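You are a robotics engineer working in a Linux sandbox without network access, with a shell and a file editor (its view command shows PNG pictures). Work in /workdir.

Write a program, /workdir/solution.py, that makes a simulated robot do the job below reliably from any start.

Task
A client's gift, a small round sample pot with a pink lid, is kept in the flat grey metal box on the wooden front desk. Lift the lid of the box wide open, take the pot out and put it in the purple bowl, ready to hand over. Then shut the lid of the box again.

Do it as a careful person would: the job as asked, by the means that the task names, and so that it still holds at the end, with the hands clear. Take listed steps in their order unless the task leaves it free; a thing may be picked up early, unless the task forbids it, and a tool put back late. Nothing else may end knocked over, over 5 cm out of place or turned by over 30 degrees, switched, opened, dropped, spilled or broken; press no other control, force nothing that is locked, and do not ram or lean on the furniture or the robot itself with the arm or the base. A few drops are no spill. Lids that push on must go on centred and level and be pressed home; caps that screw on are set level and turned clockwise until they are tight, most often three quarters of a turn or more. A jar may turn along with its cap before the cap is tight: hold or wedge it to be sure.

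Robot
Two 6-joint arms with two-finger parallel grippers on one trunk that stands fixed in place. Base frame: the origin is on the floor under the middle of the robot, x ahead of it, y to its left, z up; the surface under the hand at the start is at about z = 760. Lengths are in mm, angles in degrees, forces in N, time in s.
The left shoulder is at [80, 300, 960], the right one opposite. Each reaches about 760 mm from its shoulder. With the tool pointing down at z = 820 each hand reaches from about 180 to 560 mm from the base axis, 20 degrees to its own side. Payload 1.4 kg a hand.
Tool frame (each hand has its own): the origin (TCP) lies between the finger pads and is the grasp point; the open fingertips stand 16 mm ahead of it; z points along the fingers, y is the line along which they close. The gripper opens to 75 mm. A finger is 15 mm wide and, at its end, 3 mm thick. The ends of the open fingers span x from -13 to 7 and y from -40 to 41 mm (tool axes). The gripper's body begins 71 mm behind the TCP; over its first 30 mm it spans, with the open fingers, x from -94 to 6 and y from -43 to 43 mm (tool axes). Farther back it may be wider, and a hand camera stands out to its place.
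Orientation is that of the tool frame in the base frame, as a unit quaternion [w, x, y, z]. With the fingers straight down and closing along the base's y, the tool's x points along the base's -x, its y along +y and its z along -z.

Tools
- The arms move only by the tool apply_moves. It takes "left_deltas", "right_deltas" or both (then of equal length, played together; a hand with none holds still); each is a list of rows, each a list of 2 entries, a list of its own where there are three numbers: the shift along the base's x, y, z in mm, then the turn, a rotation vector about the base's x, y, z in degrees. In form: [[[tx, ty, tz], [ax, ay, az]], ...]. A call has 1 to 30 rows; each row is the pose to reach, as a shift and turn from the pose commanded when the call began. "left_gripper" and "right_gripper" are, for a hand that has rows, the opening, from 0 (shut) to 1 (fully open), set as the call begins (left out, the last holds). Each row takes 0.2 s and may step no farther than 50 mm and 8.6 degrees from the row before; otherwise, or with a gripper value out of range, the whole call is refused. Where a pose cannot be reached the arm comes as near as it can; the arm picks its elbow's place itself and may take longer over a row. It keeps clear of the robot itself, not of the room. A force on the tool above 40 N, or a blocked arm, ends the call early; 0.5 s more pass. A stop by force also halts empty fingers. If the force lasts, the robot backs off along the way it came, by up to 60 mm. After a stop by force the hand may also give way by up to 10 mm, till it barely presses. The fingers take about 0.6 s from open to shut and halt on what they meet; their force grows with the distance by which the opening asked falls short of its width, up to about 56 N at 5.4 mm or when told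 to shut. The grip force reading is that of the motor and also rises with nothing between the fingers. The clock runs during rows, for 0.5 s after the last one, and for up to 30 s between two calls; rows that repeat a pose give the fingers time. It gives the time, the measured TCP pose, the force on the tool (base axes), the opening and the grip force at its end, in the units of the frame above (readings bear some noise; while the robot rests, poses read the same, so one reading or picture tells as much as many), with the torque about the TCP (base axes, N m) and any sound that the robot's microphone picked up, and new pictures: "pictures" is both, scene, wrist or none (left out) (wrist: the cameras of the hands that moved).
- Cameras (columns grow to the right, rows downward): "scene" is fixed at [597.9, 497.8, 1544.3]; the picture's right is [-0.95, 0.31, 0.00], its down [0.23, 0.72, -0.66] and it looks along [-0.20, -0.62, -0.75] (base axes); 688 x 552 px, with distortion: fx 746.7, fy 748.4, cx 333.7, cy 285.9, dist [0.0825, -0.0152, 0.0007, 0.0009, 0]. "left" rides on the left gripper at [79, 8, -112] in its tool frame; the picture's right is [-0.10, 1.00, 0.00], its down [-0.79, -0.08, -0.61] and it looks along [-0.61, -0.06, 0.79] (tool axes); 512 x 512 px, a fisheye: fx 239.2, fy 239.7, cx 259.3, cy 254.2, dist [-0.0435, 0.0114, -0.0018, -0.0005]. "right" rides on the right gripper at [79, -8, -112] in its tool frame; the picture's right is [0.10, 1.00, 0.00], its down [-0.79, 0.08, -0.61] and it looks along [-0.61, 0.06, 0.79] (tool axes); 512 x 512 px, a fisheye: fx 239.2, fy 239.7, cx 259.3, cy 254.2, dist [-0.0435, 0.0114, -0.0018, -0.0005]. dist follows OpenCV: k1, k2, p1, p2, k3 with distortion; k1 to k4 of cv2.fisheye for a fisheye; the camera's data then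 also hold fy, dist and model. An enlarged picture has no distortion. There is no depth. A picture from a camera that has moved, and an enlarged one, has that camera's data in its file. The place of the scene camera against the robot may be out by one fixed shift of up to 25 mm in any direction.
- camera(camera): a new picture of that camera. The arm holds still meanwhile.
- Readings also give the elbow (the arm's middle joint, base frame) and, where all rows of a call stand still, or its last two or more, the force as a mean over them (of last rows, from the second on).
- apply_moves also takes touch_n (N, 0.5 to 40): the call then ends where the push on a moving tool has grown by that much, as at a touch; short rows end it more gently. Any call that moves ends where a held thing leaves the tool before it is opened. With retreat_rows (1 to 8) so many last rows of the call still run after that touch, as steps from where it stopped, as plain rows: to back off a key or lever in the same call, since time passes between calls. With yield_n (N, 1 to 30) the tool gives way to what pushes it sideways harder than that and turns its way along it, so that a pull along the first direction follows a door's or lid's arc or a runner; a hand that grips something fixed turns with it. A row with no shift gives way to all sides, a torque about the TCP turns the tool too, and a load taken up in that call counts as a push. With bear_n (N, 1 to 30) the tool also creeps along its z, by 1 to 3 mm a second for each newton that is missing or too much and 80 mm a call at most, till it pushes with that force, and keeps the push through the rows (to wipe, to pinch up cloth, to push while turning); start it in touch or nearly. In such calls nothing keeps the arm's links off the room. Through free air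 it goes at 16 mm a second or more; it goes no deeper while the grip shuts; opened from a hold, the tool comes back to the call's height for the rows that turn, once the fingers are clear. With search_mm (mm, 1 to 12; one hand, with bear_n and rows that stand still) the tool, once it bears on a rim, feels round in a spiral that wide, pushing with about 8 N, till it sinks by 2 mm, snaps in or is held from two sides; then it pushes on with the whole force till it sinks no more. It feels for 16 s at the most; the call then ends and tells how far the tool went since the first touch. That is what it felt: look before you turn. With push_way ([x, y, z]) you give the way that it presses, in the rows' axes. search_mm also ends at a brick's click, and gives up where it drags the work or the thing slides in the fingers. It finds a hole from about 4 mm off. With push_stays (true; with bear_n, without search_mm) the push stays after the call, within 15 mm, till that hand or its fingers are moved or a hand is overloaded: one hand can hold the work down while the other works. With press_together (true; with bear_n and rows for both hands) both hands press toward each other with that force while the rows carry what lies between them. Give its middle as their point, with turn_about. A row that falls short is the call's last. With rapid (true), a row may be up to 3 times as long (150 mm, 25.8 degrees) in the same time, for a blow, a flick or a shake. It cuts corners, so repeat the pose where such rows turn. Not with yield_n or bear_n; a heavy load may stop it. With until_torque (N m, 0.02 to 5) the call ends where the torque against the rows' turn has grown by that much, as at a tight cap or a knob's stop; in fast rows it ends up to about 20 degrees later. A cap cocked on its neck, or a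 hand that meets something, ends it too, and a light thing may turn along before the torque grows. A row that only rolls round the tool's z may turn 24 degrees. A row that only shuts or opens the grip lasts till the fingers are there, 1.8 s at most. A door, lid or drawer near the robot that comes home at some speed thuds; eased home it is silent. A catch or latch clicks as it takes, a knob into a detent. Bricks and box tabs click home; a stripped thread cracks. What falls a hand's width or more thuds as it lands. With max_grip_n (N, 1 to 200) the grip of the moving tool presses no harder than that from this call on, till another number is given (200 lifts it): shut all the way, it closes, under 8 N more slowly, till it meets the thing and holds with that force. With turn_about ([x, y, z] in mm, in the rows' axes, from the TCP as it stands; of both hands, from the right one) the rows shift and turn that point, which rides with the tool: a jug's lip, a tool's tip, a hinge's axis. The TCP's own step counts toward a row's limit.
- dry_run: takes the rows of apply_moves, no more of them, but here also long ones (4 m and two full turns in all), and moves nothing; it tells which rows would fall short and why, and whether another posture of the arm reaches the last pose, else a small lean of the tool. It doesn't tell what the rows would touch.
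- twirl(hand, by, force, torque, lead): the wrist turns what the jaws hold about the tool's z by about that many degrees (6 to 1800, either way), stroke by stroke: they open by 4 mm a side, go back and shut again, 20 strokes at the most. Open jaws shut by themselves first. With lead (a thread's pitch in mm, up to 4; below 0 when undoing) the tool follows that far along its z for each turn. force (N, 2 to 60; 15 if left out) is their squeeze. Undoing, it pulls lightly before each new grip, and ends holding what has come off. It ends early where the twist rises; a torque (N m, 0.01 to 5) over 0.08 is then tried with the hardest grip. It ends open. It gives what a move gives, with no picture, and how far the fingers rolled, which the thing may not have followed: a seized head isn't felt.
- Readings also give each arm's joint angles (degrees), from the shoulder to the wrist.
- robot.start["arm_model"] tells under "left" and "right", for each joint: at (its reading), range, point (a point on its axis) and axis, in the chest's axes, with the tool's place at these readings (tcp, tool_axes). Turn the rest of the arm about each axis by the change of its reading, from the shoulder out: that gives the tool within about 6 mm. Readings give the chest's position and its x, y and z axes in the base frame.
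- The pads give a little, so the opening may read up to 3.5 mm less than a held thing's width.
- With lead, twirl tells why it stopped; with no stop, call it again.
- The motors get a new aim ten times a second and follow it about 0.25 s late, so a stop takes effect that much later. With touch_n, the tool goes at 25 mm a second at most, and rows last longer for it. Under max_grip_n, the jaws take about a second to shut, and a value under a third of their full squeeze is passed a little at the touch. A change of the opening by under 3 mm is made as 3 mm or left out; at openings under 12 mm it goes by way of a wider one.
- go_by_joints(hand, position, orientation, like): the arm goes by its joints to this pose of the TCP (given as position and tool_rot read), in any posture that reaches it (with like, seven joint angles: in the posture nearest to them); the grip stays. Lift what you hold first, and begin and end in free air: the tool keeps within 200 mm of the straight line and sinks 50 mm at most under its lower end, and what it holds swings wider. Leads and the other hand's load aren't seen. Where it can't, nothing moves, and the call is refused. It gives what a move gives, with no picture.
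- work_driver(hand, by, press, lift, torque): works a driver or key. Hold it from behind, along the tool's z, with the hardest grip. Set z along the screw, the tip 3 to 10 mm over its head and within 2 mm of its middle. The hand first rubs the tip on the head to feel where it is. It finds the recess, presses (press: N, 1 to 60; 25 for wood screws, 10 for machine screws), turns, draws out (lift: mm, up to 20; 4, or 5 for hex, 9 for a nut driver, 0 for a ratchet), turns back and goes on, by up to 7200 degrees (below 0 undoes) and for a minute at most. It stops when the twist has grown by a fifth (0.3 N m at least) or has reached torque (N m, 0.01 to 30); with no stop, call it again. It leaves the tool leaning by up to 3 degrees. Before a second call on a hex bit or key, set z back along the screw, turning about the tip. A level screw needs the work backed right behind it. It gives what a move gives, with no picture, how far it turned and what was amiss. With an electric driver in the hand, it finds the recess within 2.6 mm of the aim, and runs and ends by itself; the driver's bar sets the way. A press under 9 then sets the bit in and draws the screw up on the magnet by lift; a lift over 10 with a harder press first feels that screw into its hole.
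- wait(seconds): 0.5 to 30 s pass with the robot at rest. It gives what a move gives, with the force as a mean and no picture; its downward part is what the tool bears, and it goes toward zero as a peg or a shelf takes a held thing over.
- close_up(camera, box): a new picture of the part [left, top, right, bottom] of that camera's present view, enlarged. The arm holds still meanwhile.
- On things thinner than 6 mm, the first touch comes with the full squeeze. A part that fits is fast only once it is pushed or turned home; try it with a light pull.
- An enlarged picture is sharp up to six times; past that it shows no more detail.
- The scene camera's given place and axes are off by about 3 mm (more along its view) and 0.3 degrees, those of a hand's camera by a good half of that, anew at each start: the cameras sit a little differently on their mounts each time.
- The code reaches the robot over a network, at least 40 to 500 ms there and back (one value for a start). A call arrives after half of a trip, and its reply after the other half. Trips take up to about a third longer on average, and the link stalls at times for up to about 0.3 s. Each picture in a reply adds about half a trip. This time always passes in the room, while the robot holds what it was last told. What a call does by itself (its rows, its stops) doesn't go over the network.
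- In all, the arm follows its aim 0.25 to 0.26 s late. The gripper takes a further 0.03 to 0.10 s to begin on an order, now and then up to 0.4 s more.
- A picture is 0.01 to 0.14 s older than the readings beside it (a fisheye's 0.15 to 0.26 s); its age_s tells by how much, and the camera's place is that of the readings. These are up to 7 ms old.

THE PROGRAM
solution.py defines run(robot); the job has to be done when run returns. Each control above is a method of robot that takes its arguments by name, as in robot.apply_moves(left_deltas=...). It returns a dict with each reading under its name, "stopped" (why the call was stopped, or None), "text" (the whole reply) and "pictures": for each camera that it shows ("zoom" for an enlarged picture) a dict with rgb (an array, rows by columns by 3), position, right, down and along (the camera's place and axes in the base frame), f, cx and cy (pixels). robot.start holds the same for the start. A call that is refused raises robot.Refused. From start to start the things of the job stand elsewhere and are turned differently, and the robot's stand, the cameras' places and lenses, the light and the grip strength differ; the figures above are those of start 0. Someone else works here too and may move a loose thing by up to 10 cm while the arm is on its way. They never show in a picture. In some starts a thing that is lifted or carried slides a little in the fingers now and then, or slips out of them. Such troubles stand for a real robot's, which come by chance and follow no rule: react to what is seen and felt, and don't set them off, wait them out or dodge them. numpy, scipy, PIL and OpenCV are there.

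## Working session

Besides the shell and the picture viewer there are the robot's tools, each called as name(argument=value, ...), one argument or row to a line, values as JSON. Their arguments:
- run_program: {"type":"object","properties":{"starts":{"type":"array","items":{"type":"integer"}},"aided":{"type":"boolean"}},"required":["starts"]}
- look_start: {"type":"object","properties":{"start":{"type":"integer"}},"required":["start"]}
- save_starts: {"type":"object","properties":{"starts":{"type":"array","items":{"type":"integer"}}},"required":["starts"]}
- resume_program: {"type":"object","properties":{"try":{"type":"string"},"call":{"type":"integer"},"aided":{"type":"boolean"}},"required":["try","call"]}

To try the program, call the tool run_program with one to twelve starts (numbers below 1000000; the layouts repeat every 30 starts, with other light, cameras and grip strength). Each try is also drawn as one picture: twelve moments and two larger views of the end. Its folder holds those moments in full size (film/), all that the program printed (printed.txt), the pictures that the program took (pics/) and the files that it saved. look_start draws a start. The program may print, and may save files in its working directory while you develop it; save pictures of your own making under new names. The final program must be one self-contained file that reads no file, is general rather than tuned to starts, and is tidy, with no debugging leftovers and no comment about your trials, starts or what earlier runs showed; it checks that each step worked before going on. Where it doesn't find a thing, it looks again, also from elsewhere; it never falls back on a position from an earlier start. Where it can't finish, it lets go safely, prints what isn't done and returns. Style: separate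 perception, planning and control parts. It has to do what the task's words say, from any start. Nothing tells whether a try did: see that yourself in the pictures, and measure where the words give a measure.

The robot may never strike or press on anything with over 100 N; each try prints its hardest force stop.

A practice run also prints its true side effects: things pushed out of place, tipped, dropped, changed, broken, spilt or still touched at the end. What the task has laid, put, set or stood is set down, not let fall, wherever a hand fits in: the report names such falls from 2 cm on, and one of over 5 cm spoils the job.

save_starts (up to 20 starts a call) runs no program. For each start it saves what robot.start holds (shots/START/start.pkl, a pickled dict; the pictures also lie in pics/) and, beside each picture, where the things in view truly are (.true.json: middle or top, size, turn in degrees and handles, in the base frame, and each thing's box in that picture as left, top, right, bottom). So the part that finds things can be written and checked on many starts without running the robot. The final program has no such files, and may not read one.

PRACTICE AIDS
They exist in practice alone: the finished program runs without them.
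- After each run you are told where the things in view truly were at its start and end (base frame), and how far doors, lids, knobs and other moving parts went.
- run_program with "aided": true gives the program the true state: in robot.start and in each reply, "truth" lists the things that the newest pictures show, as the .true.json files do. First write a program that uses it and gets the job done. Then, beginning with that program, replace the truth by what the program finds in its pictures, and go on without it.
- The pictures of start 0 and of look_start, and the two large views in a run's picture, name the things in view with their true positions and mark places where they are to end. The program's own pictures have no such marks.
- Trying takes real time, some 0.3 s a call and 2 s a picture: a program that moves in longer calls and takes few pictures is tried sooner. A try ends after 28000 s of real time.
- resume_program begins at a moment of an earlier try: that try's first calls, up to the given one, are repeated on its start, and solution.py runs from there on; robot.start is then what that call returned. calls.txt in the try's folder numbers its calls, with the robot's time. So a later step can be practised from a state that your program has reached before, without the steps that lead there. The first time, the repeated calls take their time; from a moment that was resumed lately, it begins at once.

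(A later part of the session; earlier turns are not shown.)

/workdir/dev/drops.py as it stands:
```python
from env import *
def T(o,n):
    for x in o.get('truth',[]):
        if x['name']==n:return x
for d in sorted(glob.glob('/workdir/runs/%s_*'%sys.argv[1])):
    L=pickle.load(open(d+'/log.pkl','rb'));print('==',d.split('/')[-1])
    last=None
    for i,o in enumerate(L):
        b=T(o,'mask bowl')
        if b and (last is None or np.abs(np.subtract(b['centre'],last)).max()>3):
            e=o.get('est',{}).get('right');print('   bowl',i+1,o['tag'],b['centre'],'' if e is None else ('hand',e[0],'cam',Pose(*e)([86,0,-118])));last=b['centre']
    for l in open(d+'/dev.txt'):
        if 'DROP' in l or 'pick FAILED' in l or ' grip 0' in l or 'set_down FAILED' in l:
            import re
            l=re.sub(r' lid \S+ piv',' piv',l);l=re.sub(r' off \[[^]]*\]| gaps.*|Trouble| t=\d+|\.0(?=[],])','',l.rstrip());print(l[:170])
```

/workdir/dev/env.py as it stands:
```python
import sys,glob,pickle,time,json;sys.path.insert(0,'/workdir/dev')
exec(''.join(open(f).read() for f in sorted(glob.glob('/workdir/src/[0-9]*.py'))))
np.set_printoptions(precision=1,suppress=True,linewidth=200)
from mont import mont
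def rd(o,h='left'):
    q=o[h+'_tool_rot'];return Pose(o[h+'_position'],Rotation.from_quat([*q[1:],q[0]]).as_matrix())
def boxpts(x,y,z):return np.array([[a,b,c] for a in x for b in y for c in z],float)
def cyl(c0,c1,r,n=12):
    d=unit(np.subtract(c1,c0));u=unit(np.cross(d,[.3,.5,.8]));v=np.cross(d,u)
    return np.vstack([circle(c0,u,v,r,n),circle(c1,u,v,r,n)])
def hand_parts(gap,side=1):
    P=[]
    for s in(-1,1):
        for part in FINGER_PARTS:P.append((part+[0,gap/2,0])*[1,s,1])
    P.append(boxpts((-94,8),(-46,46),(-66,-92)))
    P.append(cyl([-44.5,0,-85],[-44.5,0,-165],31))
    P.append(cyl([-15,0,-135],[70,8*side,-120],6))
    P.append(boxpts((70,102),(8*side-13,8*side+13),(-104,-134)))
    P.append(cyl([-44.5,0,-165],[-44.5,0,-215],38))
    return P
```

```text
start 110: the program ran to its end; ended at 612 s after 439 calls; force stops 0; side effects: none; picture: runs/047_start110/film.png
truly, at the start (base frame, mm): cash box lid middle [478.0, 171.0, 836.0], turned to -0.0 degrees (shut 0.0, open 105.0); mask bowl middle [512.0, -46.0, 788.0], turned -11.0 degrees; gift card middle [370.0, -260.0, 760.0], turned -100.0 degrees; tube of hand cream middle [470.0, 400.0, 825.0], turned -100.0 degrees; body tape measure middle [366.0, 400.0, 768.0], turned -180.0 degrees; cash box middle [480.0, 171.0, 786.0], turned -90.0 degrees; receipt printer feed button middle [599.0, -275.0, 891.0], slid to -0.0 (shut 0.0, open 2.0); card reader middle [484.0, 138.0, 804.0], turned 180.0 degrees; aroma diffuser power switch middle [575.0, -496.0, 786.0], turned to -7.0 degrees (shut -7.0, open 7.0); receipt printer middle [670.0, -230.0, 824.0], turned -90.0 degrees; receipt printer paper lid middle [695.0, -230.0, 879.0], turned to -0.0 degrees (shut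 0.0, open 95.0); aroma diffuser lid middle [653.0, -470.0, 879.0], turned to -0.0 degrees (shut 0.0, open 100.0); aroma diffuser middle [646.0, -470.0, 815.0], turned -90.0 degrees; dust cloth middle [412.0, 598.0, 763.0], its own corners [[322.0, 710.0, 763.0], [299.0, 514.0, 764.0], [496.0, 490.0, 764.0], [519.0, 686.0, 764.0]], 100% lying open; tissue box middle [720.0, 370.0, 796.0], turned -88.0 degrees; jar of sugar scrub middle [698.0, 317.0, 1185.0], turned -74.0 degrees
truly, at the end (base frame, mm): cash box lid middle [478.0, 176.0, 836.0], turned to -0.0 degrees (shut 0.0, open 105.0); sample pot of cream middle [494.0, 37.0, 769.0], turned -30.0 degrees; mask bowl middle [512.0, -46.0, 788.0], turned -11.0 degrees; tube of hand cream middle [470.0, 400.0, 825.0], turned -100.0 degrees; receipt printer feed button middle [599.0, -275.0, 891.0], slid to -0.0 (shut 0.0, open 2.0); body tape measure middle [366.0, 400.0, 768.0], turned -180.0 degrees; gift card middle [370.0, -260.0, 760.0], turned -100.0 degrees; cash box middle [480.0, 176.0, 786.0], turned -91.0 degrees; card reader middle [483.0, 144.0, 799.0], turned 178.0 degrees; receipt printer paper lid middle [695.0, -230.0, 879.0], turned to -0.0 degrees (shut 0.0, open 95.0); aroma diffuser lid middle [653.0, -470.0, 879.0], turned to -0.0 degrees (shut 0.0, open 100.0); receipt printer middle [670.0, -230.0, 824.0], turned -90.0 degrees; aroma diffuser power switch middle [575.0, -496.0, 786.0], turned to -7.0 degrees (shut -7.0, open 7.0); dust cloth middle [412.0, 598.0, 763.0], its own corners [[322.0, 710.0, 763.0], [299.0, 514.0, 764.0], [496.0, 490.0, 764.0], [519.0, 686.0, 764.0]], 100% lying open; tube of foot balm middle [683.0, -289.0, 1225.0], turned -85.0 degrees; tube of foot balm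 middle [682.0, -357.0, 1225.0], turned -94.0 degrees
truly, parts that move: cash box lid turns from 0 (shut) to 105 (open) degrees: -0 at the start, -0 to 105 on the way, -0 at the end; receipt printer feed button slides from 0 (shut) to 2 (open) mm: -0 at the start, -0 to -0 on the way, -0 at the end; aroma diffuser power switch turns from -7 (shut) to 7 (open) degrees: -7 at the start, -7 to -7 on the way, -7 at the end; receipt printer paper lid turns from 0 (shut) to 95 (open) degrees: -0 at the start, -0 to -0 on the way, -0 at the end; aroma diffuser lid turns from 0 (shut) to 100 (open) degrees: -0 at the start, -0 to -0 on the way, -0 at the end; front desk right second drawer slides from 0 (shut) to 343 (open) mm: 0 at the start, 0 to 0 on the way, 0 at the end; front desk right top drawer slides from 0 (shut) to 343 (open) mm: 0 at the start, 0 to 0 on the way, 0 at the end; front desk left top drawer slides from 0 (shut) to 343 (open) mm: 0 at the start, 0 to 0 on the way, 0 at the end
Trouble: the pot slipped out of the fingers
Trouble: the hand can't get at the pot
Trouble: the hand can't get at the pot
Trouble: the hand can't get at the pot
Trouble: the hand can't get at the pot
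Trouble: the hand can't get at the pot
Not done: the pot isn't in the bowl.

start 112: the program ran to its end; ended at 635 s after 343 calls; force stops 0; side effects: none; picture: runs/047_start112/film.png
truly, at the start (base frame, mm): cash box lid middle [478.0, 121.0, 836.0], turned to -0.0 degrees (shut 0.0, open 105.0); mask bowl middle [415.0, -159.0, 788.0], turned -73.0 degrees; tube of hand cream middle [470.0, 350.0, 825.0], turned -100.0 degrees; gift card middle [370.0, -310.0, 760.0], turned -100.0 degrees; body tape measure middle [366.0, 350.0, 768.0], turned -180.0 degrees; receipt printer feed button middle [599.0, -325.0, 891.0], slid to -0.0 (shut 0.0, open 2.0); cash box middle [480.0, 121.0, 786.0], turned -90.0 degrees; card reader middle [484.0, 88.0, 804.0], turned 180.0 degrees; dust cloth middle [412.0, 548.0, 763.0], its own corners [[322.0, 660.0, 763.0], [299.0, 464.0, 764.0], [496.0, 440.0, 764.0], [519.0, 636.0, 764.0]], 100% lying open; receipt printer middle [670.0, -280.0, 824.0], turned -90.0 degrees; receipt printer paper lid middle [695.0, -280.0, 879.0], turned to -0.0 degrees (shut 0.0, open 95.0); aroma diffuser power switch middle [575.0, -546.0, 786.0], turned to -7.0 degrees (shut -7.0, open 7.0); front desk left top drawer middle [440.0, 490.0, 621.0], slid to 0.0 (shut 0.0, open 343.0); tissue box middle [720.0, 320.0, 796.0], turned -88.0 degrees; aroma diffuser lid middle [653.0, -520.0, 879.0], turned to -0.0 degrees (shut 0.0, open 100.0); aroma diffuser middle [646.0, -520.0, 815.0], turned -90.0 degrees
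truly, at the end (base frame, mm): cash box lid middle [477.0, 126.0, 836.0], turned to -0.0 degrees (shut 0.0, open 105.0); sample pot of cream middle [414.0, -161.0, 773.0], turned 58.0 degrees; mask bowl middle [415.0, -159.0, 788.0], turned -73.0 degrees; tube of hand cream middle [470.0, 350.0, 825.0], turned -100.0 degrees; body tape measure middle [366.0, 350.0, 768.0], turned -180.0 degrees; gift card middle [370.0, -310.0, 760.0], turned -100.0 degrees; cash box middle [480.0, 126.0, 786.0], turned -91.0 degrees; dust cloth middle [412.0, 548.0, 763.0], its own corners [[322.0, 660.0, 763.0], [299.0, 464.0, 764.0], [496.0, 440.0, 764.0], [519.0, 636.0, 764.0]], 100% lying open; receipt printer paper lid middle [695.0, -280.0, 879.0], turned to -0.0 degrees (shut 0.0, open 95.0); receipt printer middle [670.0, -280.0, 824.0], turned -90.0 degrees; jar of night cream middle [696.0, 348.0, 1185.0], turned -75.0 degrees; jar of sugar scrub middle [698.0, 267.0, 1185.0], turned -74.0 degrees; aroma diffuser lid middle [653.0, -520.0, 879.0], turned to -0.0 degrees (shut 0.0, open 100.0); lid of the jar of night cream middle [696.0, 348.0, 1208.0], turned -75.0 degrees; jar of night cream middle [697.0, 428.0, 1185.0], turned -83.0 degrees; tube of foot balm middle [683.0, -339.0, 1225.0], turned -85.0 degrees
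truly, parts that move: cash box lid turns from 0 (shut) to 105 (open) degrees: -0 at the start, -0 to 105 on the way, -0 at the end; receipt printer feed button slides from 0 (shut) to 2 (open) mm: -0 at the start, -0 to -0 on the way, -0 at the end; receipt printer paper lid turns from 0 (shut) to 95 (open) degrees: -0 at the start, -0 to -0 on the way, -0 at the end; aroma diffuser power switch turns from -7 (shut) to 7 (open) degrees: -7 at the start, -7 to -7 on the way, -7 at the end; front desk left top drawer slides from 0 (shut) to 343 (open) mm: 0 at the start, 0 to 0 on the way, 0 at the end; aroma diffuser lid turns from 0 (shut) to 100 (open) degrees: -0 at the start, -0 to -0 on the way, -0 at the end; front desk right top drawer slides from 0 (shut) to 343 (open) mm: 0 at the start, 0 to 0 on the way, 0 at the end; card reader five key slides from 0 (shut) to 2 (open) mm: -0 at the start, -0 to -0 on the way, -0 at the end
Trouble: the pot slipped out of the fingers
Trouble: the hand can't get at the pot

start 113: the program ran to its end; ended at 599 s after 404 calls; force stops 0; side effects: none; picture: runs/047_start113/film.png
truly, at the start (base frame, mm): cash box lid middle [578.0, 171.0, 836.0], turned to -0.0 degrees (shut 0.0, open 105.0); mask bowl middle [589.0, -41.0, 788.0], turned -160.0 degrees; gift card middle [470.0, -260.0, 760.0], turned -100.0 degrees; body tape measure middle [466.0, 400.0, 768.0], turned -180.0 degrees; tube of hand cream middle [570.0, 400.0, 825.0], turned -100.0 degrees; cash box middle [580.0, 171.0, 786.0], turned -90.0 degrees; card reader middle [584.0, 138.0, 804.0], turned 180.0 degrees; receipt printer feed button middle [699.0, -275.0, 891.0], slid to -0.0 (shut 0.0, open 2.0); front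 desk right top drawer middle [540.0, -400.0, 621.0], slid to 0.0 (shut 0.0, open 343.0); dust cloth middle [512.0, 598.0, 763.0], its own corners [[422.0, 710.0, 763.0], [399.0, 514.0, 764.0], [596.0, 490.0, 764.0], [619.0, 686.0, 764.0]], 100% lying open; aroma diffuser power switch middle [675.0, -496.0, 786.0], turned to -7.0 degrees (shut -7.0, open 7.0); receipt printer middle [770.0, -230.0, 824.0], turned -90.0 degrees; front desk left top drawer middle [540.0, 540.0, 621.0], slid to 0.0 (shut 0.0, open 343.0); aroma diffuser lid middle [753.0, -470.0, 879.0], turned to -0.0 degrees (shut 0.0, open 100.0); aroma diffuser middle [746.0, -470.0, 815.0], turned -90.0 degrees; receipt printer paper lid middle [795.0, -230.0, 879.0], turned to -0.0 degrees (shut 0.0, open 95.0)
truly, at the end (base frame, mm): cash box lid middle [579.0, 174.0, 836.0], turned to -0.0 degrees (shut 0.0, open 105.0); sample pot of cream middle [554.0, 29.0, 769.0], turned -116.0 degrees; mask bowl middle [589.0, -44.0, 788.0], turned -158.0 degrees; body tape measure middle [466.0, 400.0, 768.0], turned -180.0 degrees; gift card middle [470.0, -260.0, 760.0], turned -100.0 degrees; tube of hand cream middle [570.0, 400.0, 825.0], turned -100.0 degrees; card reader five key middle [585.0, 183.0, 802.0], slid to -0.0 (shut 0.0, open 2.0); receipt printer feed button middle [699.0, -275.0, 891.0], slid to -0.0 (shut 0.0, open 2.0); cash box middle [582.0, 174.0, 786.0], turned -91.0 degrees; card reader middle [584.0, 142.0, 799.0], turned 178.0 degrees; dust cloth middle [512.0, 598.0, 763.0], its own corners [[422.0, 710.0, 763.0], [399.0, 514.0, 764.0], [596.0, 490.0, 764.0], [619.0, 686.0, 764.0]], 100% lying open; aroma diffuser power switch middle [675.0, -496.0, 786.0], turned to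 -7.0 degrees (shut -7.0, open 7.0); front desk right top drawer middle [540.0, -400.0, 621.0], slid to 0.0 (shut 0.0, open 343.0); aroma diffuser lid middle [753.0, -470.0, 879.0], turned to -0.0 degrees (shut 0.0, open 100.0); receipt printer middle [770.0, -230.0, 824.0], turned -90.0 degrees; receipt printer paper lid middle [795.0, -230.0, 879.0], turned to -0.0 degrees (shut 0.0, open 95.0)
truly, parts that move: cash box lid turns from 0 (shut) to 105 (open) degrees: -0 at the start, -0 to 105 on the way, -0 at the end; receipt printer feed button slides from 0 (shut) to 2 (open) mm: -0 at the start, -0 to -0 on the way, -0 at the end; front desk right top drawer slides from 0 (shut) to 343 (open) mm: 0 at the start, 0 to 0 on the way, 0 at the end; aroma diffuser power switch turns from -7 (shut) to 7 (open) degrees: -7 at the start, -7 to -7 on the way, -7 at the end; front desk left top drawer slides from 0 (shut) to 343 (open) mm: 0 at the start, 0 to 0 on the way, 0 at the end; aroma diffuser lid turns from 0 (shut) to 100 (open) degrees: -0 at the start, -0 to -0 on the way, -0 at the end; receipt printer paper lid turns from 0 (shut) to 95 (open) degrees: -0 at the start, -0 to -0 on the way, -0 at the end; card reader enter key slides from 0 (shut) to 2 (open) mm: -0 at the start, -0 to -0 on the way, -0 at the end
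Trouble: the fingers missed the pot
Trouble: the pot slipped out of the fingers
Trouble: the hand can't get at the pot
Trouble: the hand can't get at the pot
Trouble: the hand can't get at the pot
Trouble: the hand can't get at the pot
Not done: the pot isn't in the bowl.

start 114: the program ran to its end; ended at 632 s after 428 calls; force stops 0; side effects: none; picture: runs/047_start114/film.png
truly, at the start (base frame, mm): cash box lid middle [578.0, 71.0, 836.0], turned to -0.0 degrees (shut 0.0, open 105.0); mask bowl middle [482.0, -161.0, 788.0], turned -118.0 degrees; body tape measure middle [466.0, 300.0, 768.0], turned -180.0 degrees; gift card middle [470.0, -360.0, 760.0], turned -100.0 degrees; tube of hand cream middle [570.0, 300.0, 825.0], turned -100.0 degrees; dust cloth middle [512.0, 498.0, 763.0], its own corners [[422.0, 610.0, 763.0], [399.0, 414.0, 764.0], [596.0, 390.0, 764.0], [619.0, 586.0, 764.0]], 100% lying open; cash box middle [580.0, 71.0, 786.0], turned -90.0 degrees; front desk left top drawer middle [540.0, 440.0, 621.0], slid to 0.0 (shut 0.0, open 343.0); card reader middle [584.0, 38.0, 804.0], turned 180.0 degrees; front desk right top drawer middle [540.0, -500.0, 621.0], slid to 0.0 (shut 0.0, open 343.0); receipt printer middle [770.0, -330.0, 824.0], turned -90.0 degrees; receipt printer paper lid middle [795.0, -330.0, 879.0], turned to -0.0 degrees (shut 0.0, open 95.0); aroma diffuser power switch middle [675.0, -596.0, 786.0], turned to -7.0 degrees (shut -7.0, open 7.0); tissue box middle [820.0, 270.0, 796.0], turned -88.0 degrees; aroma diffuser lid middle [753.0, -570.0, 879.0], turned to -0.0 degrees (shut 0.0, open 100.0); aroma diffuser middle [746.0, -570.0, 815.0], turned -90.0 degrees
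truly, at the end (base frame, mm): cash box lid middle [579.0, 72.0, 836.0], turned to -0.0 degrees (shut 0.0, open 105.0); sample pot of cream middle [537.0, -69.0, 769.0], turned 151.0 degrees; mask bowl middle [464.0, -219.0, 788.0], turned -118.0 degrees; body tape measure middle [466.0, 300.0, 768.0], turned -180.0 degrees; gift card middle [470.0, -360.0, 760.0], turned -100.0 degrees; tube of hand cream middle [570.0, 300.0, 825.0], turned -100.0 degrees; dust cloth middle [512.0, 498.0, 763.0], its own corners [[422.0, 610.0, 763.0], [399.0, 414.0, 764.0], [596.0, 390.0, 764.0], [619.0, 586.0, 764.0]], 100% lying open; cash box middle [581.0, 72.0, 786.0], turned -90.0 degrees; card reader middle [584.0, 40.0, 799.0], turned 179.0 degrees; front desk left top drawer middle [540.0, 440.0, 621.0], slid to 0.0 (shut 0.0, open 343.0); receipt printer middle [770.0, -330.0, 824.0], turned -90.0 degrees; receipt printer paper lid middle [795.0, -330.0, 879.0], turned to -0.0 degrees (shut 0.0, open 95.0)
truly, parts that move: cash box lid turns from 0 (shut) to 105 (open) degrees: -0 at the start, -0 to 105 on the way, -0 at the end; front desk left top drawer slides from 0 (shut) to 343 (open) mm: 0 at the start, 0 to 0 on the way, 0 at the end; front desk right top drawer slides from 0 (shut) to 343 (open) mm: 0 at the start, 0 to 0 on the way, 0 at the end; receipt printer paper lid turns from 0 (shut) to 95 (open) degrees: -0 at the start, -0 to -0 on the way, -0 at the end; aroma diffuser power switch turns from -7 (shut) to 7 (open) degrees: -7 at the start, -7 to -7 on the way, -7 at the end; aroma diffuser lid turns from 0 (shut) to 100 (open) degrees: -0 at the start, -0 to -0 on the way, -0 at the end; card reader five key slides from 0 (shut) to 2 (open)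 mm: -0 at the start, -0 to -0 on the way, -0 at the end; card reader enter key slides from 0 (shut) to 2 (open) mm: -0 at the start, -0 to -0 on the way, -0 at the end
Trouble: the pot slipped out of the fingers
Trouble: the pot isn't where it was
Trouble: the fingers missed the pot
Trouble: the pot isn't where it was
Trouble: the pot isn't where it was
Trouble: the fingers missed the pot
Not done: the pot isn't in the bowl.

start 115: the program ran to its end; ended at 439 s after 245 calls; force stops 0; side effects: none; picture: runs/047_start115/film.png
truly, at the start (base frame, mm): cash box lid middle [528.0, 171.0, 836.0], turned to -0.0 degrees (shut 0.0, open 105.0); mask bowl middle [545.0, -185.0, 788.0], turned 107.0 degrees; gift card middle [420.0, -260.0, 760.0], turned -100.0 degrees; body tape measure middle [416.0, 400.0, 768.0], turned -180.0 degrees; tube of hand cream middle [520.0, 400.0, 825.0], turned -100.0 degrees; cash box middle [530.0, 171.0, 786.0], turned -90.0 degrees; card reader middle [534.0, 138.0, 804.0], turned 180.0 degrees; receipt printer feed button middle [649.0, -275.0, 891.0], slid to -0.0 (shut 0.0, open 2.0); front desk right top drawer middle [490.0, -400.0, 621.0], slid to 0.0 (shut 0.0, open 343.0); aroma diffuser power switch middle [625.0, -496.0, 786.0], turned to -7.0 degrees (shut -7.0, open 7.0); dust cloth middle [462.0, 598.0, 763.0], its own corners [[372.0, 710.0, 763.0], [349.0, 514.0, 764.0], [546.0, 490.0, 764.0], [569.0, 686.0, 764.0]], 100% lying open; receipt printer middle [720.0, -230.0, 824.0], turned -90.0 degrees; aroma diffuser lid middle [703.0, -470.0, 879.0], turned to -0.0 degrees (shut 0.0, open 100.0); aroma diffuser middle [696.0, -470.0, 815.0], turned -90.0 degrees; receipt printer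 paper lid middle [745.0, -230.0, 879.0], turned to -0.0 degrees (shut 0.0, open 95.0); tissue box middle [770.0, 370.0, 796.0], turned -88.0 degrees
truly, at the end (base frame, mm): cash box lid middle [529.0, 174.0, 836.0], turned to -0.0 degrees (shut 0.0, open 105.0); sample pot of cream middle [541.0, -185.0, 773.0], turned 113.0 degrees; mask bowl middle [545.0, -185.0, 788.0], turned 107.0 degrees; tube of hand cream middle [520.0, 400.0, 825.0], turned -100.0 degrees; body tape measure middle [416.0, 400.0, 768.0], turned -180.0 degrees; gift card middle [420.0, -260.0, 760.0], turned -100.0 degrees; cash box middle [531.0, 174.0, 786.0], turned -91.0 degrees; dust cloth middle [462.0, 598.0, 763.0], its own corners [[372.0, 710.0, 763.0], [349.0, 514.0, 764.0], [546.0, 490.0, 764.0], [569.0, 686.0, 764.0]], 100% lying open; aroma diffuser power switch middle [625.0, -496.0, 786.0], turned to -7.0 degrees (shut -7.0, open 7.0); aroma diffuser lid middle [703.0, -470.0, 879.0], turned to -0.0 degrees (shut 0.0, open 100.0); receipt printer paper lid middle [745.0, -230.0, 879.0], turned to -0.0 degrees (shut 0.0, open 95.0); receipt printer middle [720.0, -230.0, 824.0], turned -90.0 degrees; jar of sugar scrub middle [748.0, 317.0, 1185.0], turned -74.0 degrees; jar of night cream middle [746.0, 398.0, 1185.0], turned -75.0 degrees; front desk right top drawer middle [490.0, -400.0, 621.0], slid to 0.0 (shut 0.0, open 343.0); jar of sugar scrub middle [747.0, 236.0, 1185.0], turned -78.0 degrees
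truly, parts that move: cash box lid turns from 0 (shut) to 105 (open) degrees: -0 at the start, -0 to 105 on the way, -0 at the end; receipt printer feed button slides from 0 (shut) to 2 (open) mm: -0 at the start, -0 to -0 on the way, -0 at the end; front desk right top drawer slides from 0 (shut) to 343 (open) mm: 0 at the start, 0 to 0 on the way, 0 at the end; aroma diffuser power switch turns from -7 (shut) to 7 (open) degrees: -7 at the start, -7 to -7 on the way, -7 at the end; aroma diffuser lid turns from 0 (shut) to 100 (open) degrees: -0 at the start, -0 to -0 on the way, -0 at the end; receipt printer paper lid turns from 0 (shut) to 95 (open) degrees: -0 at the start, -0 to -0 on the way, -0 at the end; front desk right second drawer slides from 0 (shut) to 343 (open) mm: 0 at the start, 0 to 0 on the way, 0 at the end; front desk left top drawer slides from 0 (shut) to 343 (open) mm: 0 at the start, 0 to 0 on the way, 0 at the end
Trouble: the pot slipped out of the fingers

start 116: the program ran to its end; ended at 621 s after 424 calls; force stops 0; side effects: none; picture: runs/047_start116/film.png
truly, at the start (base frame, mm): cash box lid middle [578.0, 171.0, 836.0], turned to -0.0 degrees (shut 0.0, open 105.0); mask bowl middle [505.0, -93.0, 788.0], turned -76.0 degrees; gift card middle [470.0, -260.0, 760.0], turned -100.0 degrees; body tape measure middle [466.0, 400.0, 768.0], turned -180.0 degrees; tube of hand cream middle [570.0, 400.0, 825.0], turned -100.0 degrees; cash box middle [580.0, 171.0, 786.0], turned -90.0 degrees; card reader middle [584.0, 138.0, 804.0], turned 180.0 degrees; receipt printer feed button middle [699.0, -275.0, 891.0], slid to -0.0 (shut 0.0, open 2.0); front desk right top drawer middle [540.0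, -400.0, 621.0], slid to 0.0 (shut 0.0, open 343.0); dust cloth middle [512.0, 598.0, 763.0], its own corners [[422.0, 710.0, 763.0], [399.0, 514.0, 764.0], [596.0, 490.0, 764.0], [619.0, 686.0, 764.0]], 100% lying open; aroma diffuser power switch middle [675.0, -496.0, 786.0], turned to -7.0 degrees (shut -7.0, open 7.0); front desk left top drawer middle [540.0, 540.0, 621.0], slid to 0.0 (shut 0.0, open 343.0); receipt printer middle [770.0, -230.0, 824.0], turned -90.0 degrees; aroma diffuser lid middle [753.0, -470.0, 879.0], turned to -0.0 degrees (shut 0.0, open 100.0); aroma diffuser middle [746.0, -470.0, 815.0], turned -90.0 degrees; receipt printer paper lid middle [795.0, -230.0, 879.0], turned to -0.0 degrees (shut 0.0, open 95.0)
truly, at the end (base frame, mm): cash box lid middle [579.0, 173.0, 836.0], turned to -0.0 degrees (shut 0.0, open 105.0); sample pot of cream middle [461.0, -42.0, 769.0], turned 90.0 degrees; mask bowl middle [505.0, -93.0, 788.0], turned -76.0 degrees; body tape measure middle [466.0, 400.0, 768.0], turned -180.0 degrees; gift card middle [470.0, -260.0, 760.0], turned -100.0 degrees; tube of hand cream middle [570.0, 400.0, 825.0], turned -100.0 degrees; card reader five key middle [584.0, 182.0, 802.0], slid to -0.0 (shut 0.0, open 2.0); cash box middle [581.0, 173.0, 786.0], turned -90.0 degrees; card reader middle [584.0, 141.0, 799.0], turned 178.0 degrees; receipt printer feed button middle [699.0, -275.0, 891.0], slid to -0.0 (shut 0.0, open 2.0); dust cloth middle [512.0, 598.0, 763.0], its own corners [[422.0, 710.0, 763.0], [399.0, 514.0, 764.0], [596.0, 490.0, 764.0], [619.0, 686.0, 764.0]], 100% lying open; aroma diffuser power switch middle [675.0, -496.0, 786.0], turned to -7.0 degrees (shut -7.0, open 7.0); front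 desk right top drawer middle [540.0, -400.0, 621.0], slid to 0.0 (shut 0.0, open 343.0); aroma diffuser lid middle [753.0, -470.0, 879.0], turned to -0.0 degrees (shut 0.0, open 100.0); jar of sugar scrub middle [798.0, 317.0, 1185.0], turned -74.0 degrees
truly, parts that move: cash box lid turns from 0 (shut) to 105 (open) degrees: -0 at the start, -0 to 105 on the way, -0 at the end; receipt printer feed button slides from 0 (shut) to 2 (open) mm: -0 at the start, -0 to -0 on the way, -0 at the end; front desk right top drawer slides from 0 (shut) to 343 (open) mm: 0 at the start, 0 to 0 on the way, 0 at the end; aroma diffuser power switch turns from -7 (shut) to 7 (open) degrees: -7 at the start, -7 to -7 on the way, -7 at the end; front desk left top drawer slides from 0 (shut) to 343 (open) mm: 0 at the start, 0 to 0 on the way, 0 at the end; aroma diffuser lid turns from 0 (shut) to 100 (open) degrees: -0 at the start, -0 to -0 on the way, -0 at the end; receipt printer paper lid turns from 0 (shut) to 95 (open) degrees: -0 at the start, -0 to -0 on the way, -0 at the end; card reader five key slides from 0 (shut) to 2 (open) mm: -0 at the start, -0 to -0 on the way, -0 at the end
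Trouble: the pot slipped out of the fingers
Trouble: the fingers missed the pot
Trouble: the hand can't get at the pot
Trouble: the hand can't get at the pot
Trouble: the hand can't get at the pot
Trouble: the hand can't get at the pot
Not done: the pot isn't in the bowl.

start 117: the program ran to its end; ended at 693 s after 442 calls; force stops 0; side effects: none; picture: runs/047_start117/film.png
truly, at the start (base frame, mm): cash box lid middle [528.0, 71.0, 836.0], turned to -0.0 degrees (shut 0.0, open 105.0); mask bowl middle [487.0, -200.0, 788.0], turned -156.0 degrees; body tape measure middle [416.0, 300.0, 768.0], turned -180.0 degrees; gift card middle [420.0, -360.0, 760.0], turned -100.0 degrees; tube of hand cream middle [520.0, 300.0, 825.0], turned -100.0 degrees; dust cloth middle [462.0, 498.0, 763.0], its own corners [[372.0, 610.0, 763.0], [349.0, 414.0, 764.0], [546.0, 390.0, 764.0], [569.0, 586.0, 764.0]], 100% lying open; receipt printer feed button middle [649.0, -375.0, 891.0], slid to -0.0 (shut 0.0, open 2.0); cash box middle [530.0, 71.0, 786.0], turned -90.0 degrees; card reader middle [534.0, 38.0, 804.0], turned 180.0 degrees; receipt printer middle [720.0, -330.0, 824.0], turned -90.0 degrees; front desk right top drawer middle [490.0, -500.0, 621.0], slid to 0.0 (shut 0.0, open 343.0); receipt printer paper lid middle [745.0, -330.0, 879.0], turned to -0.0 degrees (shut 0.0, open 95.0); aroma diffuser power switch middle [625.0, -596.0, 786.0], turned to -7.0 degrees (shut -7.0, open 7.0); tissue box middle [770.0, 270.0, 796.0], turned -88.0 degrees; aroma diffuser lid middle [703.0, -570.0, 879.0], turned to -0.0 degrees (shut 0.0, open 100.0); aroma diffuser middle [696.0, -570.0, 815.0], turned -90.0 degrees
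truly, at the end (base frame, mm): cash box lid middle [530.0, 74.0, 836.0], turned to -0.0 degrees (shut 0.0, open 105.0); sample pot of cream middle [470.0, -23.0, 779.0], turned 117.0 degrees; mask bowl middle [487.0, -200.0, 788.0], turned -156.0 degrees; tube of hand cream middle [520.0, 300.0, 825.0], turned -100.0 degrees; body tape measure middle [416.0, 300.0, 768.0], turned -180.0 degrees; gift card middle [420.0, -360.0, 760.0], turned -100.0 degrees; dust cloth middle [462.0, 498.0, 763.0], its own corners [[372.0, 610.0, 763.0], [349.0, 414.0, 764.0], [546.0, 390.0, 764.0], [569.0, 586.0, 764.0]], 100% lying open; receipt printer feed button middle [649.0, -375.0, 891.0], slid to -0.0 (shut 0.0, open 2.0); cash box middle [532.0, 74.0, 786.0], turned -90.0 degrees; receipt printer paper lid middle [745.0, -330.0, 879.0], turned to -0.0 degrees (shut 0.0, open 95.0); receipt printer middle [720.0, -330.0, 824.0], turned -90.0 degrees; card reader middle [547.0, 40.0, 798.0], turned 180.0 degrees; jar of night cream middle [746.0, 298.0, 1185.0], turned -75.0 degrees; front desk left top drawer middle [490.0, 440.0, 621.0], slid to 0.0 (shut 0.0, open 343.0); jar of night cream middle [747.0, 378.0, 1185.0], turned -83.0 degrees; lid of the jar of night cream middle [746.0, 298.0, 1208.0], turned -75.0 degrees
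truly, parts that move: cash box lid turns from 0 (shut) to 105 (open) degrees: -0 at the start, -0 to 105 on the way, -0 at the end; receipt printer feed button slides from 0 (shut) to 2 (open) mm: -0 at the start, -0 to -0 on the way, -0 at the end; front desk right top drawer slides from 0 (shut) to 343 (open) mm: 0 at the start, 0 to 0 on the way, 0 at the end; receipt printer paper lid turns from 0 (shut) to 95 (open) degrees: -0 at the start, -0 to -0 on the way, -0 at the end; aroma diffuser power switch turns from -7 (shut) to 7 (open) degrees: -7 at the start, -7 to -7 on the way, -7 at the end; aroma diffuser lid turns from 0 (shut) to 100 (open) degrees: -0 at the start, -0 to -0 on the way, -0 at the end; front desk left top drawer slides from 0 (shut) to 343 (open) mm: 0 at the start, 0 to 0 on the way, 0 at the end; card reader five key slides from 0 (shut) to 2 (open) mm: -0 at the start, -0 to -0 on the way, -0 at the end
Trouble: the pot slipped out of the fingers
Trouble: the fingers missed the pot
Trouble: the pot doesn't show under the fingers
Trouble: the fingers missed the pot
Trouble: the fingers missed the pot
Trouble: the pot doesn't show under the fingers
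Not done: the pot isn't in the bowl.
```

```bash
cd /workdir && for r in $(ls runs | cut -c1-3 | sort -u | tail -26); do n=$(ls -d runs/${r}_* | wc -l); s=$(grep -l "pot slipped" runs/${r}_*/printed.txt 2>/dev/null | sed 's/.*start//; s/\/.*//' | tr '\n' ' '); d=$(grep -l "DROPPED" runs/${r}_*/solution.py 2>/dev/null | wc -l); echo "$r n=$n deliberate=$d slipped: $s"; done; python3 dev/drops.py 047 | sed -n '/start109/,$p' | grep -v "^   bowl 1 " | cut -c1-150
```

```text
022 n=1 deliberate=0 slipped: 
023 n=1 deliberate=0 slipped: 
024 n=2 deliberate=0 slipped: 
025 n=6 deliberate=0 slipped: 
026 n=3 deliberate=0 slipped: 
027 n=1 deliberate=0 slipped: 
028 n=4 deliberate=0 slipped: 
029 n=6 deliberate=0 slipped: 
030 n=2 deliberate=0 slipped: 
031 n=4 deliberate=4 slipped: 12 14 15 18 
032 n=8 deliberate=0 slipped: 
033 n=2 deliberate=0 slipped: 
034 n=5 deliberate=0 slipped: 
035 n=12 deliberate=0 slipped: 
036 n=3 deliberate=0 slipped: 
037 n=10 deliberate=0 slipped: 22 
038 n=3 deliberate=0 slipped: 
039 n=1 deliberate=0 slipped: 
040 n=1 deliberate=0 slipped: 
041 n=12 deliberate=0 slipped: 
042 n=2 deliberate=0 slipped: 
043 n=10 deliberate=0 slipped: 99 
044 n=1 deliberate=0 slipped: 
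045 n=1 deliberate=0 slipped: 
046 n=10 deliberate=10 slipped: 102 103 104 105 106 107 108 109 110 111 
047 n=10 deliberate=10 slipped: 102 104 109 110 112 113 114 115 116 117 
== 047_start109
 121   grip 0 elbow 42 axes z [ 6.2  3.9 -6.8] tip-pot [-1.3  4.7  5.7]
 127   grip 0 elbow 90 axes z [ 6.   2.3 -7.7] tip-pot [ 18.1 -69.1  75.6]
DROP 0.37 [-38.3 -99.6 104.4] piv [617, 174, 814] pot [477, 84, 779] tilt 88 bowl [478, -142, 788]
 182 pick FAILED ('the fingers missed the pot') piv [617, 174, 814] pot [476, 84, 779] tilt 88 bowl [478, -142, 788]
 228 pick FAILED ('the fingers missed the pot') piv [617, 173, 814] pot [476, 84, 779] tilt 88 bowl [478, -142, 788]
 273 pick FAILED ('the fingers missed the pot') piv [617, 173, 814] pot [476, 84, 779] tilt 88 bowl [478, -142, 788]
 318 pick FAILED ('the fingers missed the pot') piv [617, 173, 814] pot [477, 83, 779] tilt 88 bowl [478, -142, 788]
 368 pick FAILED ('the fingers missed the pot') piv [617, 173, 814] pot [477, 83, 779] tilt 88 bowl [478, -142, 788]
== 047_start110
 122   grip 0 elbow 50 axes z [ 5.1  4.2 -7.5] tip-pot [ 2.2 -0.6  9.2]
 128   grip 0 elbow 84 axes z [ 4.9  3.1 -8.1] tip-pot [  5.  -19.2  80.3]
DROP 0.64 [  11.4 -133.7  102.1] piv [566, 174, 814] pot [494, 37, 769] tilt 180 bowl [512, -46, 788]
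 184 pick FAILED ("the hand can't get at the pot") piv [566, 174, 814] pot [494, 37, 769] tilt 180 bowl [512, -46, 788]
 231 pick FAILED ("the hand can't get at the pot") piv [566, 174, 814] pot [494, 37, 769] tilt 180 bowl [512, -46, 788]
 279 pick FAILED ("the hand can't get at the pot") piv [566, 174, 814] pot [494, 37, 769] tilt 180 bowl [512, -46, 788]
 333 pick FAILED ("the hand can't get at the pot") piv [566, 174, 814] pot [494, 37, 769] tilt 180 bowl [512, -46, 788]
 387 pick FAILED ("the hand can't get at the pot") piv [566, 174, 814] pot [494, 37, 769] tilt 180 bowl [512, -46, 788]
== 047_start112
 113   grip 0 elbow 48 axes z [ 5.3  2.6 -8.1] tip-pot [-1.3 -2.2  8. ]
 119   grip 0 elbow 104 axes z [ 5.1  2.2 -8.3] tip-pot [121.4  64.6  87.5]
DROP 0.46 [ -46.2 -119.6  104.5] piv [566, 124, 814] pot [313, -107, 769] tilt 180 bowl [415, -159, 788]
 186 pick FAILED ("the hand can't get at the pot") piv [566, 124, 814] pot [313, -107, 769] tilt 180 bowl [415, -159, 788]
 279   grip 0 elbow 111 axes z [  0.1   0.5 -10. ] tip-pot [ 2.7 -3.4  4.9]
== 047_start113
 126 pick FAILED ('the fingers missed the pot') piv [668, 173, 814] pot [561, 196, 803] tilt 15 bowl [589, -41, 788]
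 164   grip 0 elbow 46 axes z [ 6.7  5.1 -5.3] tip-pot [ 0.2 -0.2  9.4]
 170   grip 0 elbow 57 axes z [ 5.9  3.3 -7.4] tip-pot [ 7.2 -4.9  6.3]
DROP 0.46 [-13.4 -87.7  96.5] piv [668, 173, 814] pot [554, 29, 769] tilt 180 bowl [589, -44, 788]
 219 pick FAILED ("the hand can't get at the pot") piv [668, 173, 814] pot [554, 29, 769] tilt 180 bowl [589, -44, 788]
 259 pick FAILED ("the hand can't get at the pot") piv [668, 173, 814] pot [554, 29, 769] tilt 180 bowl [589, -44, 788]
 312 pick FAILED ("the hand can't get at the pot") piv [668, 173, 814] pot [554, 29, 769] tilt 180 bowl [589, -44, 788]
 352 pick FAILED ("the hand can't get at the pot") piv [668, 173, 814] pot [554, 29, 769] tilt 180 bowl [589, -44, 788]
== 047_start114
   bowl 19 brace_box [464.0, -219.0, 788.0] ('hand', array([523.4, -92.9, 866.4]), 'cam', array([ 437. , -172.7,  952.9]))
 111   grip 0 elbow 47 axes z [ 6.8  2.  -7. ] tip-pot [-0.   2.1  8. ]
 117   grip 0 elbow 96 axes z [ 5.6  0.7 -8.3] tip-pot [-35.2 -37.5  85.2]
DROP 0.50 [ -70.4 -132.1  104.4] piv [666, 72, 814] pot [537, -69, 769] tilt 0 bowl [464, -219, 788]
 168 pick FAILED ("the pot isn't where it was") piv [666, 72, 814] pot [537, -69, 769] tilt 0 bowl [464, -219, 788]
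 220   grip 0 elbow 46 axes z [ 2.5  0.  -9.7] tip-pot [-32.6  55.   30.7]
 223 pick FAILED ('the fingers missed the pot') piv [667, 72, 814] pot [537, -69, 769] tilt 0 bowl [464, -219, 788]
 268 pick FAILED ("the pot isn't where it was") piv [667, 72, 814] pot [537, -69, 769] tilt 0 bowl [464, -219, 788]
 313 pick FAILED ("the pot isn't where it was") piv [667, 72, 814] pot [537, -69, 769] tilt 0 bowl [464, -219, 788]
 367   grip 0 elbow 51 axes z [ 2.7  0.1 -9.6] tip-pot [-29.9  50.3  24.5]
 370 pick FAILED ('the fingers missed the pot') piv [667, 72, 814] pot [537, -69, 769] tilt 0 bowl [464, -219, 788]
== 047_start115
 124   grip 0 elbow 41 axes z [ 5.5  4.8 -6.8] tip-pot [ 1.3 -3.1  9.5]
 130   grip 0 elbow 79 axes z [ 6.   2.  -7.7] tip-pot [ 22.8 -67.8  14.4]
DROP 0.32 [ -12.8 -102.2  101.1] piv [617, 173, 814] pot [513, 63, 835] tilt 9 bowl [545, -185, 788]
 179   grip 0 elbow 52 axes z [ 4.3  2.8 -8.6] tip-pot [ 2.8 -1.2  7.4]
== 047_start116
 123   grip 0 elbow 42 axes z [ 6.9  5.2 -5.1] tip-pot [-2.6 -1.6  6. ]
 129   grip 0 elbow 85 axes z [ 5.6  2.9 -7.8] tip-pot [62.4 23.1 82.4]
DROP 0.63 [ -61.6 -160.3  101.1] piv [667, 173, 814] pot [461, -42, 769] tilt 180 bowl [505, -93, 788]
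 193   grip 0 elbow 84 axes z [ 1.5  0.4 -9.9] tip-pot [-3.2 -6.2 21.5]
 196 pick FAILED ('the fingers missed the pot') piv [667, 173, 814] pot [461, -42, 769] tilt 180 bowl [505, -93, 788]
 246 pick FAILED ("the hand can't get at the pot") piv [667, 173, 814] pot [461, -42, 769] tilt 180 bowl [505, -93, 788]
 285 pick FAILED ("the hand can't get at the pot") piv [667, 173, 814] pot [461, -42, 769] tilt 180 bowl [505, -93, 788]
 332 pick FAILED ("the hand can't get at the pot") piv [667, 173, 814] pot [461, -42, 769] tilt 180 bowl [505, -93, 788]
 371 pick FAILED ("the hand can't get at the pot") piv [667, 173, 814] pot [461, -42, 769] tilt 180 bowl [505, -93, 788]
== 047_start117
 121   grip 0 elbow 45 axes z [ 5.   2.3 -8.3] tip-pot [0.8 0.4 9.9]
 127   grip 0 elbow 92 axes z [ 5.2  1.7 -8.4] tip-pot [ 34.4 -55.7  72.9]
DROP 0.40 [-33.5 -96.3 100.6] piv [617, 73, 814] pot [468, -22, 779] tilt 88 bowl [487, -200, 788]
 183 pick FAILED ('the fingers missed the pot') piv [617, 73, 814] pot [468, -23, 779] tilt 88 bowl [487, -200, 788]
 230 pick FAILED ("the pot doesn't show under the fingers") piv [617, 73, 814] pot [468, -23, 779] tilt 88 bowl [487, -200, 788]
 285 pick FAILED ('the fingers missed the pot') piv [618, 73, 814] pot [469, -23, 779] tilt 88 bowl [487, -200, 788]
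 340 pick FAILED ('the fingers missed the pot') piv [618, 73, 814] pot [469, -23, 779] tilt 88 bowl [487, -200, 788]
 388 pick FAILED ("the pot doesn't show under the fingers") piv [618, 73, 814] pot [469, -23, 779] tilt 88 bowl [487, -200, 788]
```

```bash
cd /workdir && python3 dev/drops.py 047 | sed -n '1,/start109/p' | cut -c1-150; for s in 102 104 112 114 116; do echo == $s; sed -n '/DROP/,$p' runs/047_start$s/dev.txt | grep "follow_pot\|fit_pot \[\|pick\|pot_in_box\|pot_on_desk" | sed 's/ t=.*//; s/ cpu.*//' | head -24; done
```

```text
== 047_start102
   bowl 1 find_box [462.0, -107.0, 788.0] ('hand', array([ 397.3, -301.3,  884.6]), 'cam', array([ 311.1, -301.6, 1002.4]))
 119   grip 0 elbow 46 axes z [ 5.   3.8 -7.8] tip-pot [ 0.  -1.   8.4]
 125   grip 0 elbow 88 axes z [ 4.9  2.9 -8.2] tip-pot [ 10.9 -81.3  77.1]
DROP 0.41 [-43.9 -82.4 100.3] piv [617, 123, 814] pot [473, 82, 773] tilt 0 bowl [462, -107, 788]
 178   grip 0 elbow 41 axes z [ 4.6 -0.4 -8.9] tip-pot [ 2.8  1.  10. ]
== 047_start104
   bowl 1 find_box [542.0, -114.0, 788.0] ('hand', array([ 397.7, -300.8,  885. ]), 'cam', array([ 311.2, -301.7, 1002.7]))
 115   grip 0 elbow 45 axes z [ 4.9  3.9 -7.8] tip-pot [ 1.8 -0.7  9. ]
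 121   grip 0 elbow 75 axes z [ 5.1  2.9 -8.1] tip-pot [ 25.2 -14.4  20.5]
DROP 0.36 [-12.7 -72.4 104.1] piv [616, 123, 814] pot [504, 22, 834] tilt 8 bowl [542, -114, 788]
 169   grip 0 elbow 48 axes z [ 3.5  1.5 -9.2] tip-pot [2.5 1.2 5. ]
== 047_start109
== 102
 150   fit_pot [ 1.5 -0.6  1.4] [ 0.   0.4 10. ] share 0.92
 151 pot_in_box
 162   follow_pot None  share 0.47
 169   follow_pot None  share 0.15
 180 pick
 198   fit_pot [ 4.  -1.3 -2.6] [ 0.1 -0.  10. ] share 0.95
== 104
 148   fit_pot [1.8 2.9 2.5] [-1.3  0.4  9.9] share 0.96
 149 pot_in_box
 160   follow_pot [ 2.3  2.3 -1.5] [-1.6  0.1  9.9] share 0.89
 165   follow_pot [ 3.   0.4 -2.1] [-1.6  0.1  9.9] share 0.84
 171 pick
 189   fit_pot [ 4.5  0.4 -3. ] [-0.1 -0.  10. ] share 0.98
== 112
 167 pot_in_box
 181   fit_pot [170.3 307.7   7. ] [3.7 4.3 8.3] share 0.47
 181 pot_on_desk
 186 pick FAILED Trouble("the hand can't get at the pot")
 232 pot_in_box
 263   fit_pot [ 4.9 -4.9 -0.2] [ -0.4   0.2 -10. ] share 0.55
 263 pot_on_desk
 272   follow_pot [ 3.2 -2.  -0.3] [  0.2   0.5 -10. ] share 0.89
 277   follow_pot [ 4.  -3.2 -0.5] [  0.2   0.5 -10. ] share 0.88
 281 pick
 299   fit_pot [ 9.7  1.  -9. ] [-0.5 -0.3 10. ] share 0.87
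== 114
 156   fit_pot [ 35.8 218.   30.4] [-7.  -2.5 -6.7] share 0.44
 157 pot_in_box
 168   follow_pot None  share 0.52
 168 pick FAILED Trouble("the pot isn't where it was")
 200   fit_pot [-32.3  57.1  30. ] [-9.7 -0.  -2.5] share 0.32
 201 pot_in_box
 212   follow_pot None  share 0.53
 217   follow_pot None  share 0.38
 223 pick FAILED Trouble('the fingers missed the pot')
 256   fit_pot [-34.8  65.   40. ] [-9.6 -0.1 -2.7] share 0.67
 257 pot_in_box
 268   follow_pot None  share 0.54
 268 pick FAILED Trouble("the pot isn't where it was")
 301   fit_pot [ 8.3 93.1 30.7] [-8.9 -0.  -4.6] share 0.33
 302 pot_in_box
 313   follow_pot None  share 0.59
 313 pick FAILED Trouble("the pot isn't where it was")
 345   fit_pot [-29.6  51.5  24.5] [-9.6 -0.2 -2.6] share 0.37
 346 pot_in_box
 357   follow_pot None  share 0.60
 362   follow_pot None  share 0.41
 370 pick FAILED Trouble('the fingers missed the pot')
== 116
 173 pot_in_box
 177   fit_pot [-2.3 -6.9 15.8] [-1.2 -0.8  9.9] share 0.68
 177 pot_on_desk
 186   follow_pot None  share 0.49
 191   follow_pot None  share 0.10
 196 pick FAILED Trouble('the fingers missed the pot')
 237 pot_in_box
 241   fit_pot [  7.1  -1.6 -15.4] [-2.8 -2.3 -9.3] share 0.50
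 241 pot_on_desk
 246 pick FAILED Trouble("the hand can't get at the pot")
 279   fit_pot [169.5 166.  -12.8] [ 0.4 -2.1 -9.8] share 0.38
 280 pot_in_box
 285 pick FAILED Trouble("the hand can't get at the pot")
 326   fit_pot [164.3 170.  -12. ] [ 0.3 -1.2 -9.9] share 0.46
 327 pot_in_box
 332 pick FAILED Trouble("the hand can't get at the pot")
 365   fit_pot [170.7 166.1 -13.7] [ 0.5 -1.9 -9.8] share 0.47
 366 pot_in_box
 371 pick FAILED Trouble("the hand can't get at the pot")
```

```bash
cd /workdir && cat src/20_view.py; cat dev/potneg.py | head -50
```

```text
# ----------------------------------------------------------------------------
# Perception: pictures
# ----------------------------------------------------------------------------

def sample(image, uv):
    """Bilinear look-up of an image at an array of pixel positions."""
    flat = np.asarray(uv, np.float32).reshape(-1, 2)
    width = 1024
    padded = np.zeros(((len(flat) // width + 1) * width, 2), np.float32)
    padded[:len(flat)] = flat
    values = cv2.remap(image, padded.reshape(-1, width, 2), None, cv2.INTER_LINEAR,
                       borderMode=cv2.BORDER_REPLICATE)
    return values.reshape((-1,) + image.shape[2:])[:len(flat)].reshape(np.shape(uv)[:-1] + image.shape[2:])


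class View:
    """One picture of a hand camera, with its lens and its place on the tool."""

    def __init__(self, picture, tool, gap, mount_error=0.0, shrink=1):
        self.rgb = cv2.resize(np.asarray(picture["rgb"]), None, fx=1 / shrink, fy=1 / shrink,
                              interpolation=cv2.INTER_AREA)
        self.focal = np.array([picture["f"], picture.get("fy", picture["f"])], float) / shrink
        self.centre = (np.array([picture["cx"], picture["cy"]], float) + 0.5) / shrink - 0.5
        self.fisheye = np.array(picture["dist"], float) if picture.get("model") == "fisheye" else None
        self.bleed = 0.0 if self.fisheye is None else 0.7     # pixels by which the desk bleeds into the box
        axes = np.array([picture["right"], picture["down"], picture["along"]], float).T
        camera = Pose(picture["position"], Rotation.from_matrix(axes).as_matrix())
        self.mount = (tool.inverse() * camera).shifted(mount_error)
        self.gap = gap
        log = np.log(cv2.GaussianBlur(self.rgb.astype(np.float32), (0, 0), 0.6) + 6.0)
        self.light = log.mean(axis=2)
        self.red = cv2.GaussianBlur(log[..., 0] - log[..., 1], (0, 0), 0.6)
        self.yellow = cv2.GaussianBlur(log[..., 1] - log[..., 2], (0, 0), 0.6)
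        self.tint = self.red - 0.6 * self.yellow              # grows from wood over grey to pink and purple
        self.colour = cv2.merge([self.light, 2.0 * self.red, 1.5 * self.yellow])
        self.free = self._free_mask()
        self._blurred = {}

    def blurred(self, scale):
        if scale not in self._blurred:
            self._blurred[scale] = cv2.GaussianBlur(self.colour, (0, 0), 0.6 * scale)
        return self._blurred[scale]

    def _bend(self, angle):
        k, s = self.fisheye, angle * angle
        return angle * (1 + s * (k[0] + s * (k[1] + s * (k[2] + s * k[3]))))

    def project(self, points):
        """Pixels of points given in the camera's frame."""
        points = np.asarray(points, float)
        if self.fisheye is None:
            return points[..., :2] / np.maximum(points[..., 2:], 1e-3) * self.focal + self.centre
        off = np.maximum(np.linalg.norm(points[..., :2], axis=-1, keepdims=True), 1e-9)
        angle = np.minimum(np.arctan2(off, points[..., 2:]), 1.5)
        return points[..., :2] / off * self._bend(angle) * self.focal + self.centre

    def solid_mask(self, corners):
        """Pixels covered by the convex hull of points given in the camera's frame."""
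        share = np.linspace(0, 1, 8)[:, None, None, None]
        dense = (corners[:, None] * share + corners[None] * (1 - share)).reshape(-1, 3)
        mask = np.zeros(self.light.shape, np.uint8)
        pixels = np.clip(np.round(self.project(dense)), -9000, 9000).astype(np.int32)
        cv2.fillConvexPoly(mask, cv2.convexHull(pixels), 1)
        return mask > 0

    def _free_mask(self):
        """Pixels that show the room rather than the gripper or the rim of the lens."""
        height, width = self.light.shape
        free = np.zeros((height, width), np.uint8)
        free[3:-3, 3:-3] = 1
        if self.fisheye is not None:
            rows, columns = np.mgrid[:height, :width]
            free[np.hypot(columns - self.centre[0], rows - self.centre[1]) > 0.48 * width] = 0
        to_camera = self.mount.inverse()
        for side in (-1, 1):
            for part in FINGER_PARTS:
                free[self.solid_mask(to_camera((part + [0, self.gap / 2, 0]) * [1, side, 1]))] = 0
        free[self.solid_mask(to_camera(GRIPPER_BODY))] = 0
        return cv2.erode(free, np.ones((5, 5), np.uint8)).astype(np.float32)

    def shows(self, uv):
        return sample(self.free, uv) > 0.5
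from potfit import *
np.set_printoptions(precision=2)
def feat(view,camera,pot):
    eye = pot.inverse()(camera.p)
    band = POT_BAND[np.sum(unit(POT_BAND * [1, 1, 0]) * unit(eye - POT_BAND), axis=1) > 0.3]
    lid = colours(view, camera, pot(np.vstack([band, POT_FACE[unit(eye - POT_FACE)[:, 2] > 0.15]])))
    around = colours(view, camera, circle(pot.p, camera.R[:, 0], camera.R[:, 1], 1.8 * POT_RADIUS, 36))
    pinker, lighter = np.median(lid, axis=1) - np.median(around, axis=1)
    return np.ptp(np.percentile(lid[0], [10, 90])),pinker+.2*max(lighter,0),lighter
P=[];N=[];B=[];BW=[]
for run in sys.argv[1:]:
    for o,h,v,cam,tp,t in zooms(run):
        if t['tilt']==0:
            p=fit_pot(v,cam,tp+[0,0,9],Region(None,22,45,True));B.append(feat(v,cam,p) if p else (9,9))
        if t['tilt']!=15 or t['centre'][2]>810:continue
        p,m=match_thing(v,cam,pot_shape(STEP),upr(tp,AX),along_sight(cam,tp,3.,2.,1.),2);P.append(feat(v,cam,p))
        for d in([0,-34,6],[32,-10,5],[-32,0,-3],[0,38,0]):
            p=follow_pot(v,cam,upr(tp+d,AX),dict(across=5.,along=5.,tilt=12.)) if h=='right' else fit_pot(v,cam,tp+d+[0,0,9],Region(None,50,95,False))
            N.append(0)
            if p and np.linalg.norm(p.p-tp)>12:print(run,h,d,p.p-tp,p.R[:,2],feat(v,cam,p))
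for n,X in(('pos',P),('bowl',B)):print(n,len(X));print(np.percentile(X,[0,10,50,90,100],axis=0).T)
print(len(N),np.sort(BW))
```

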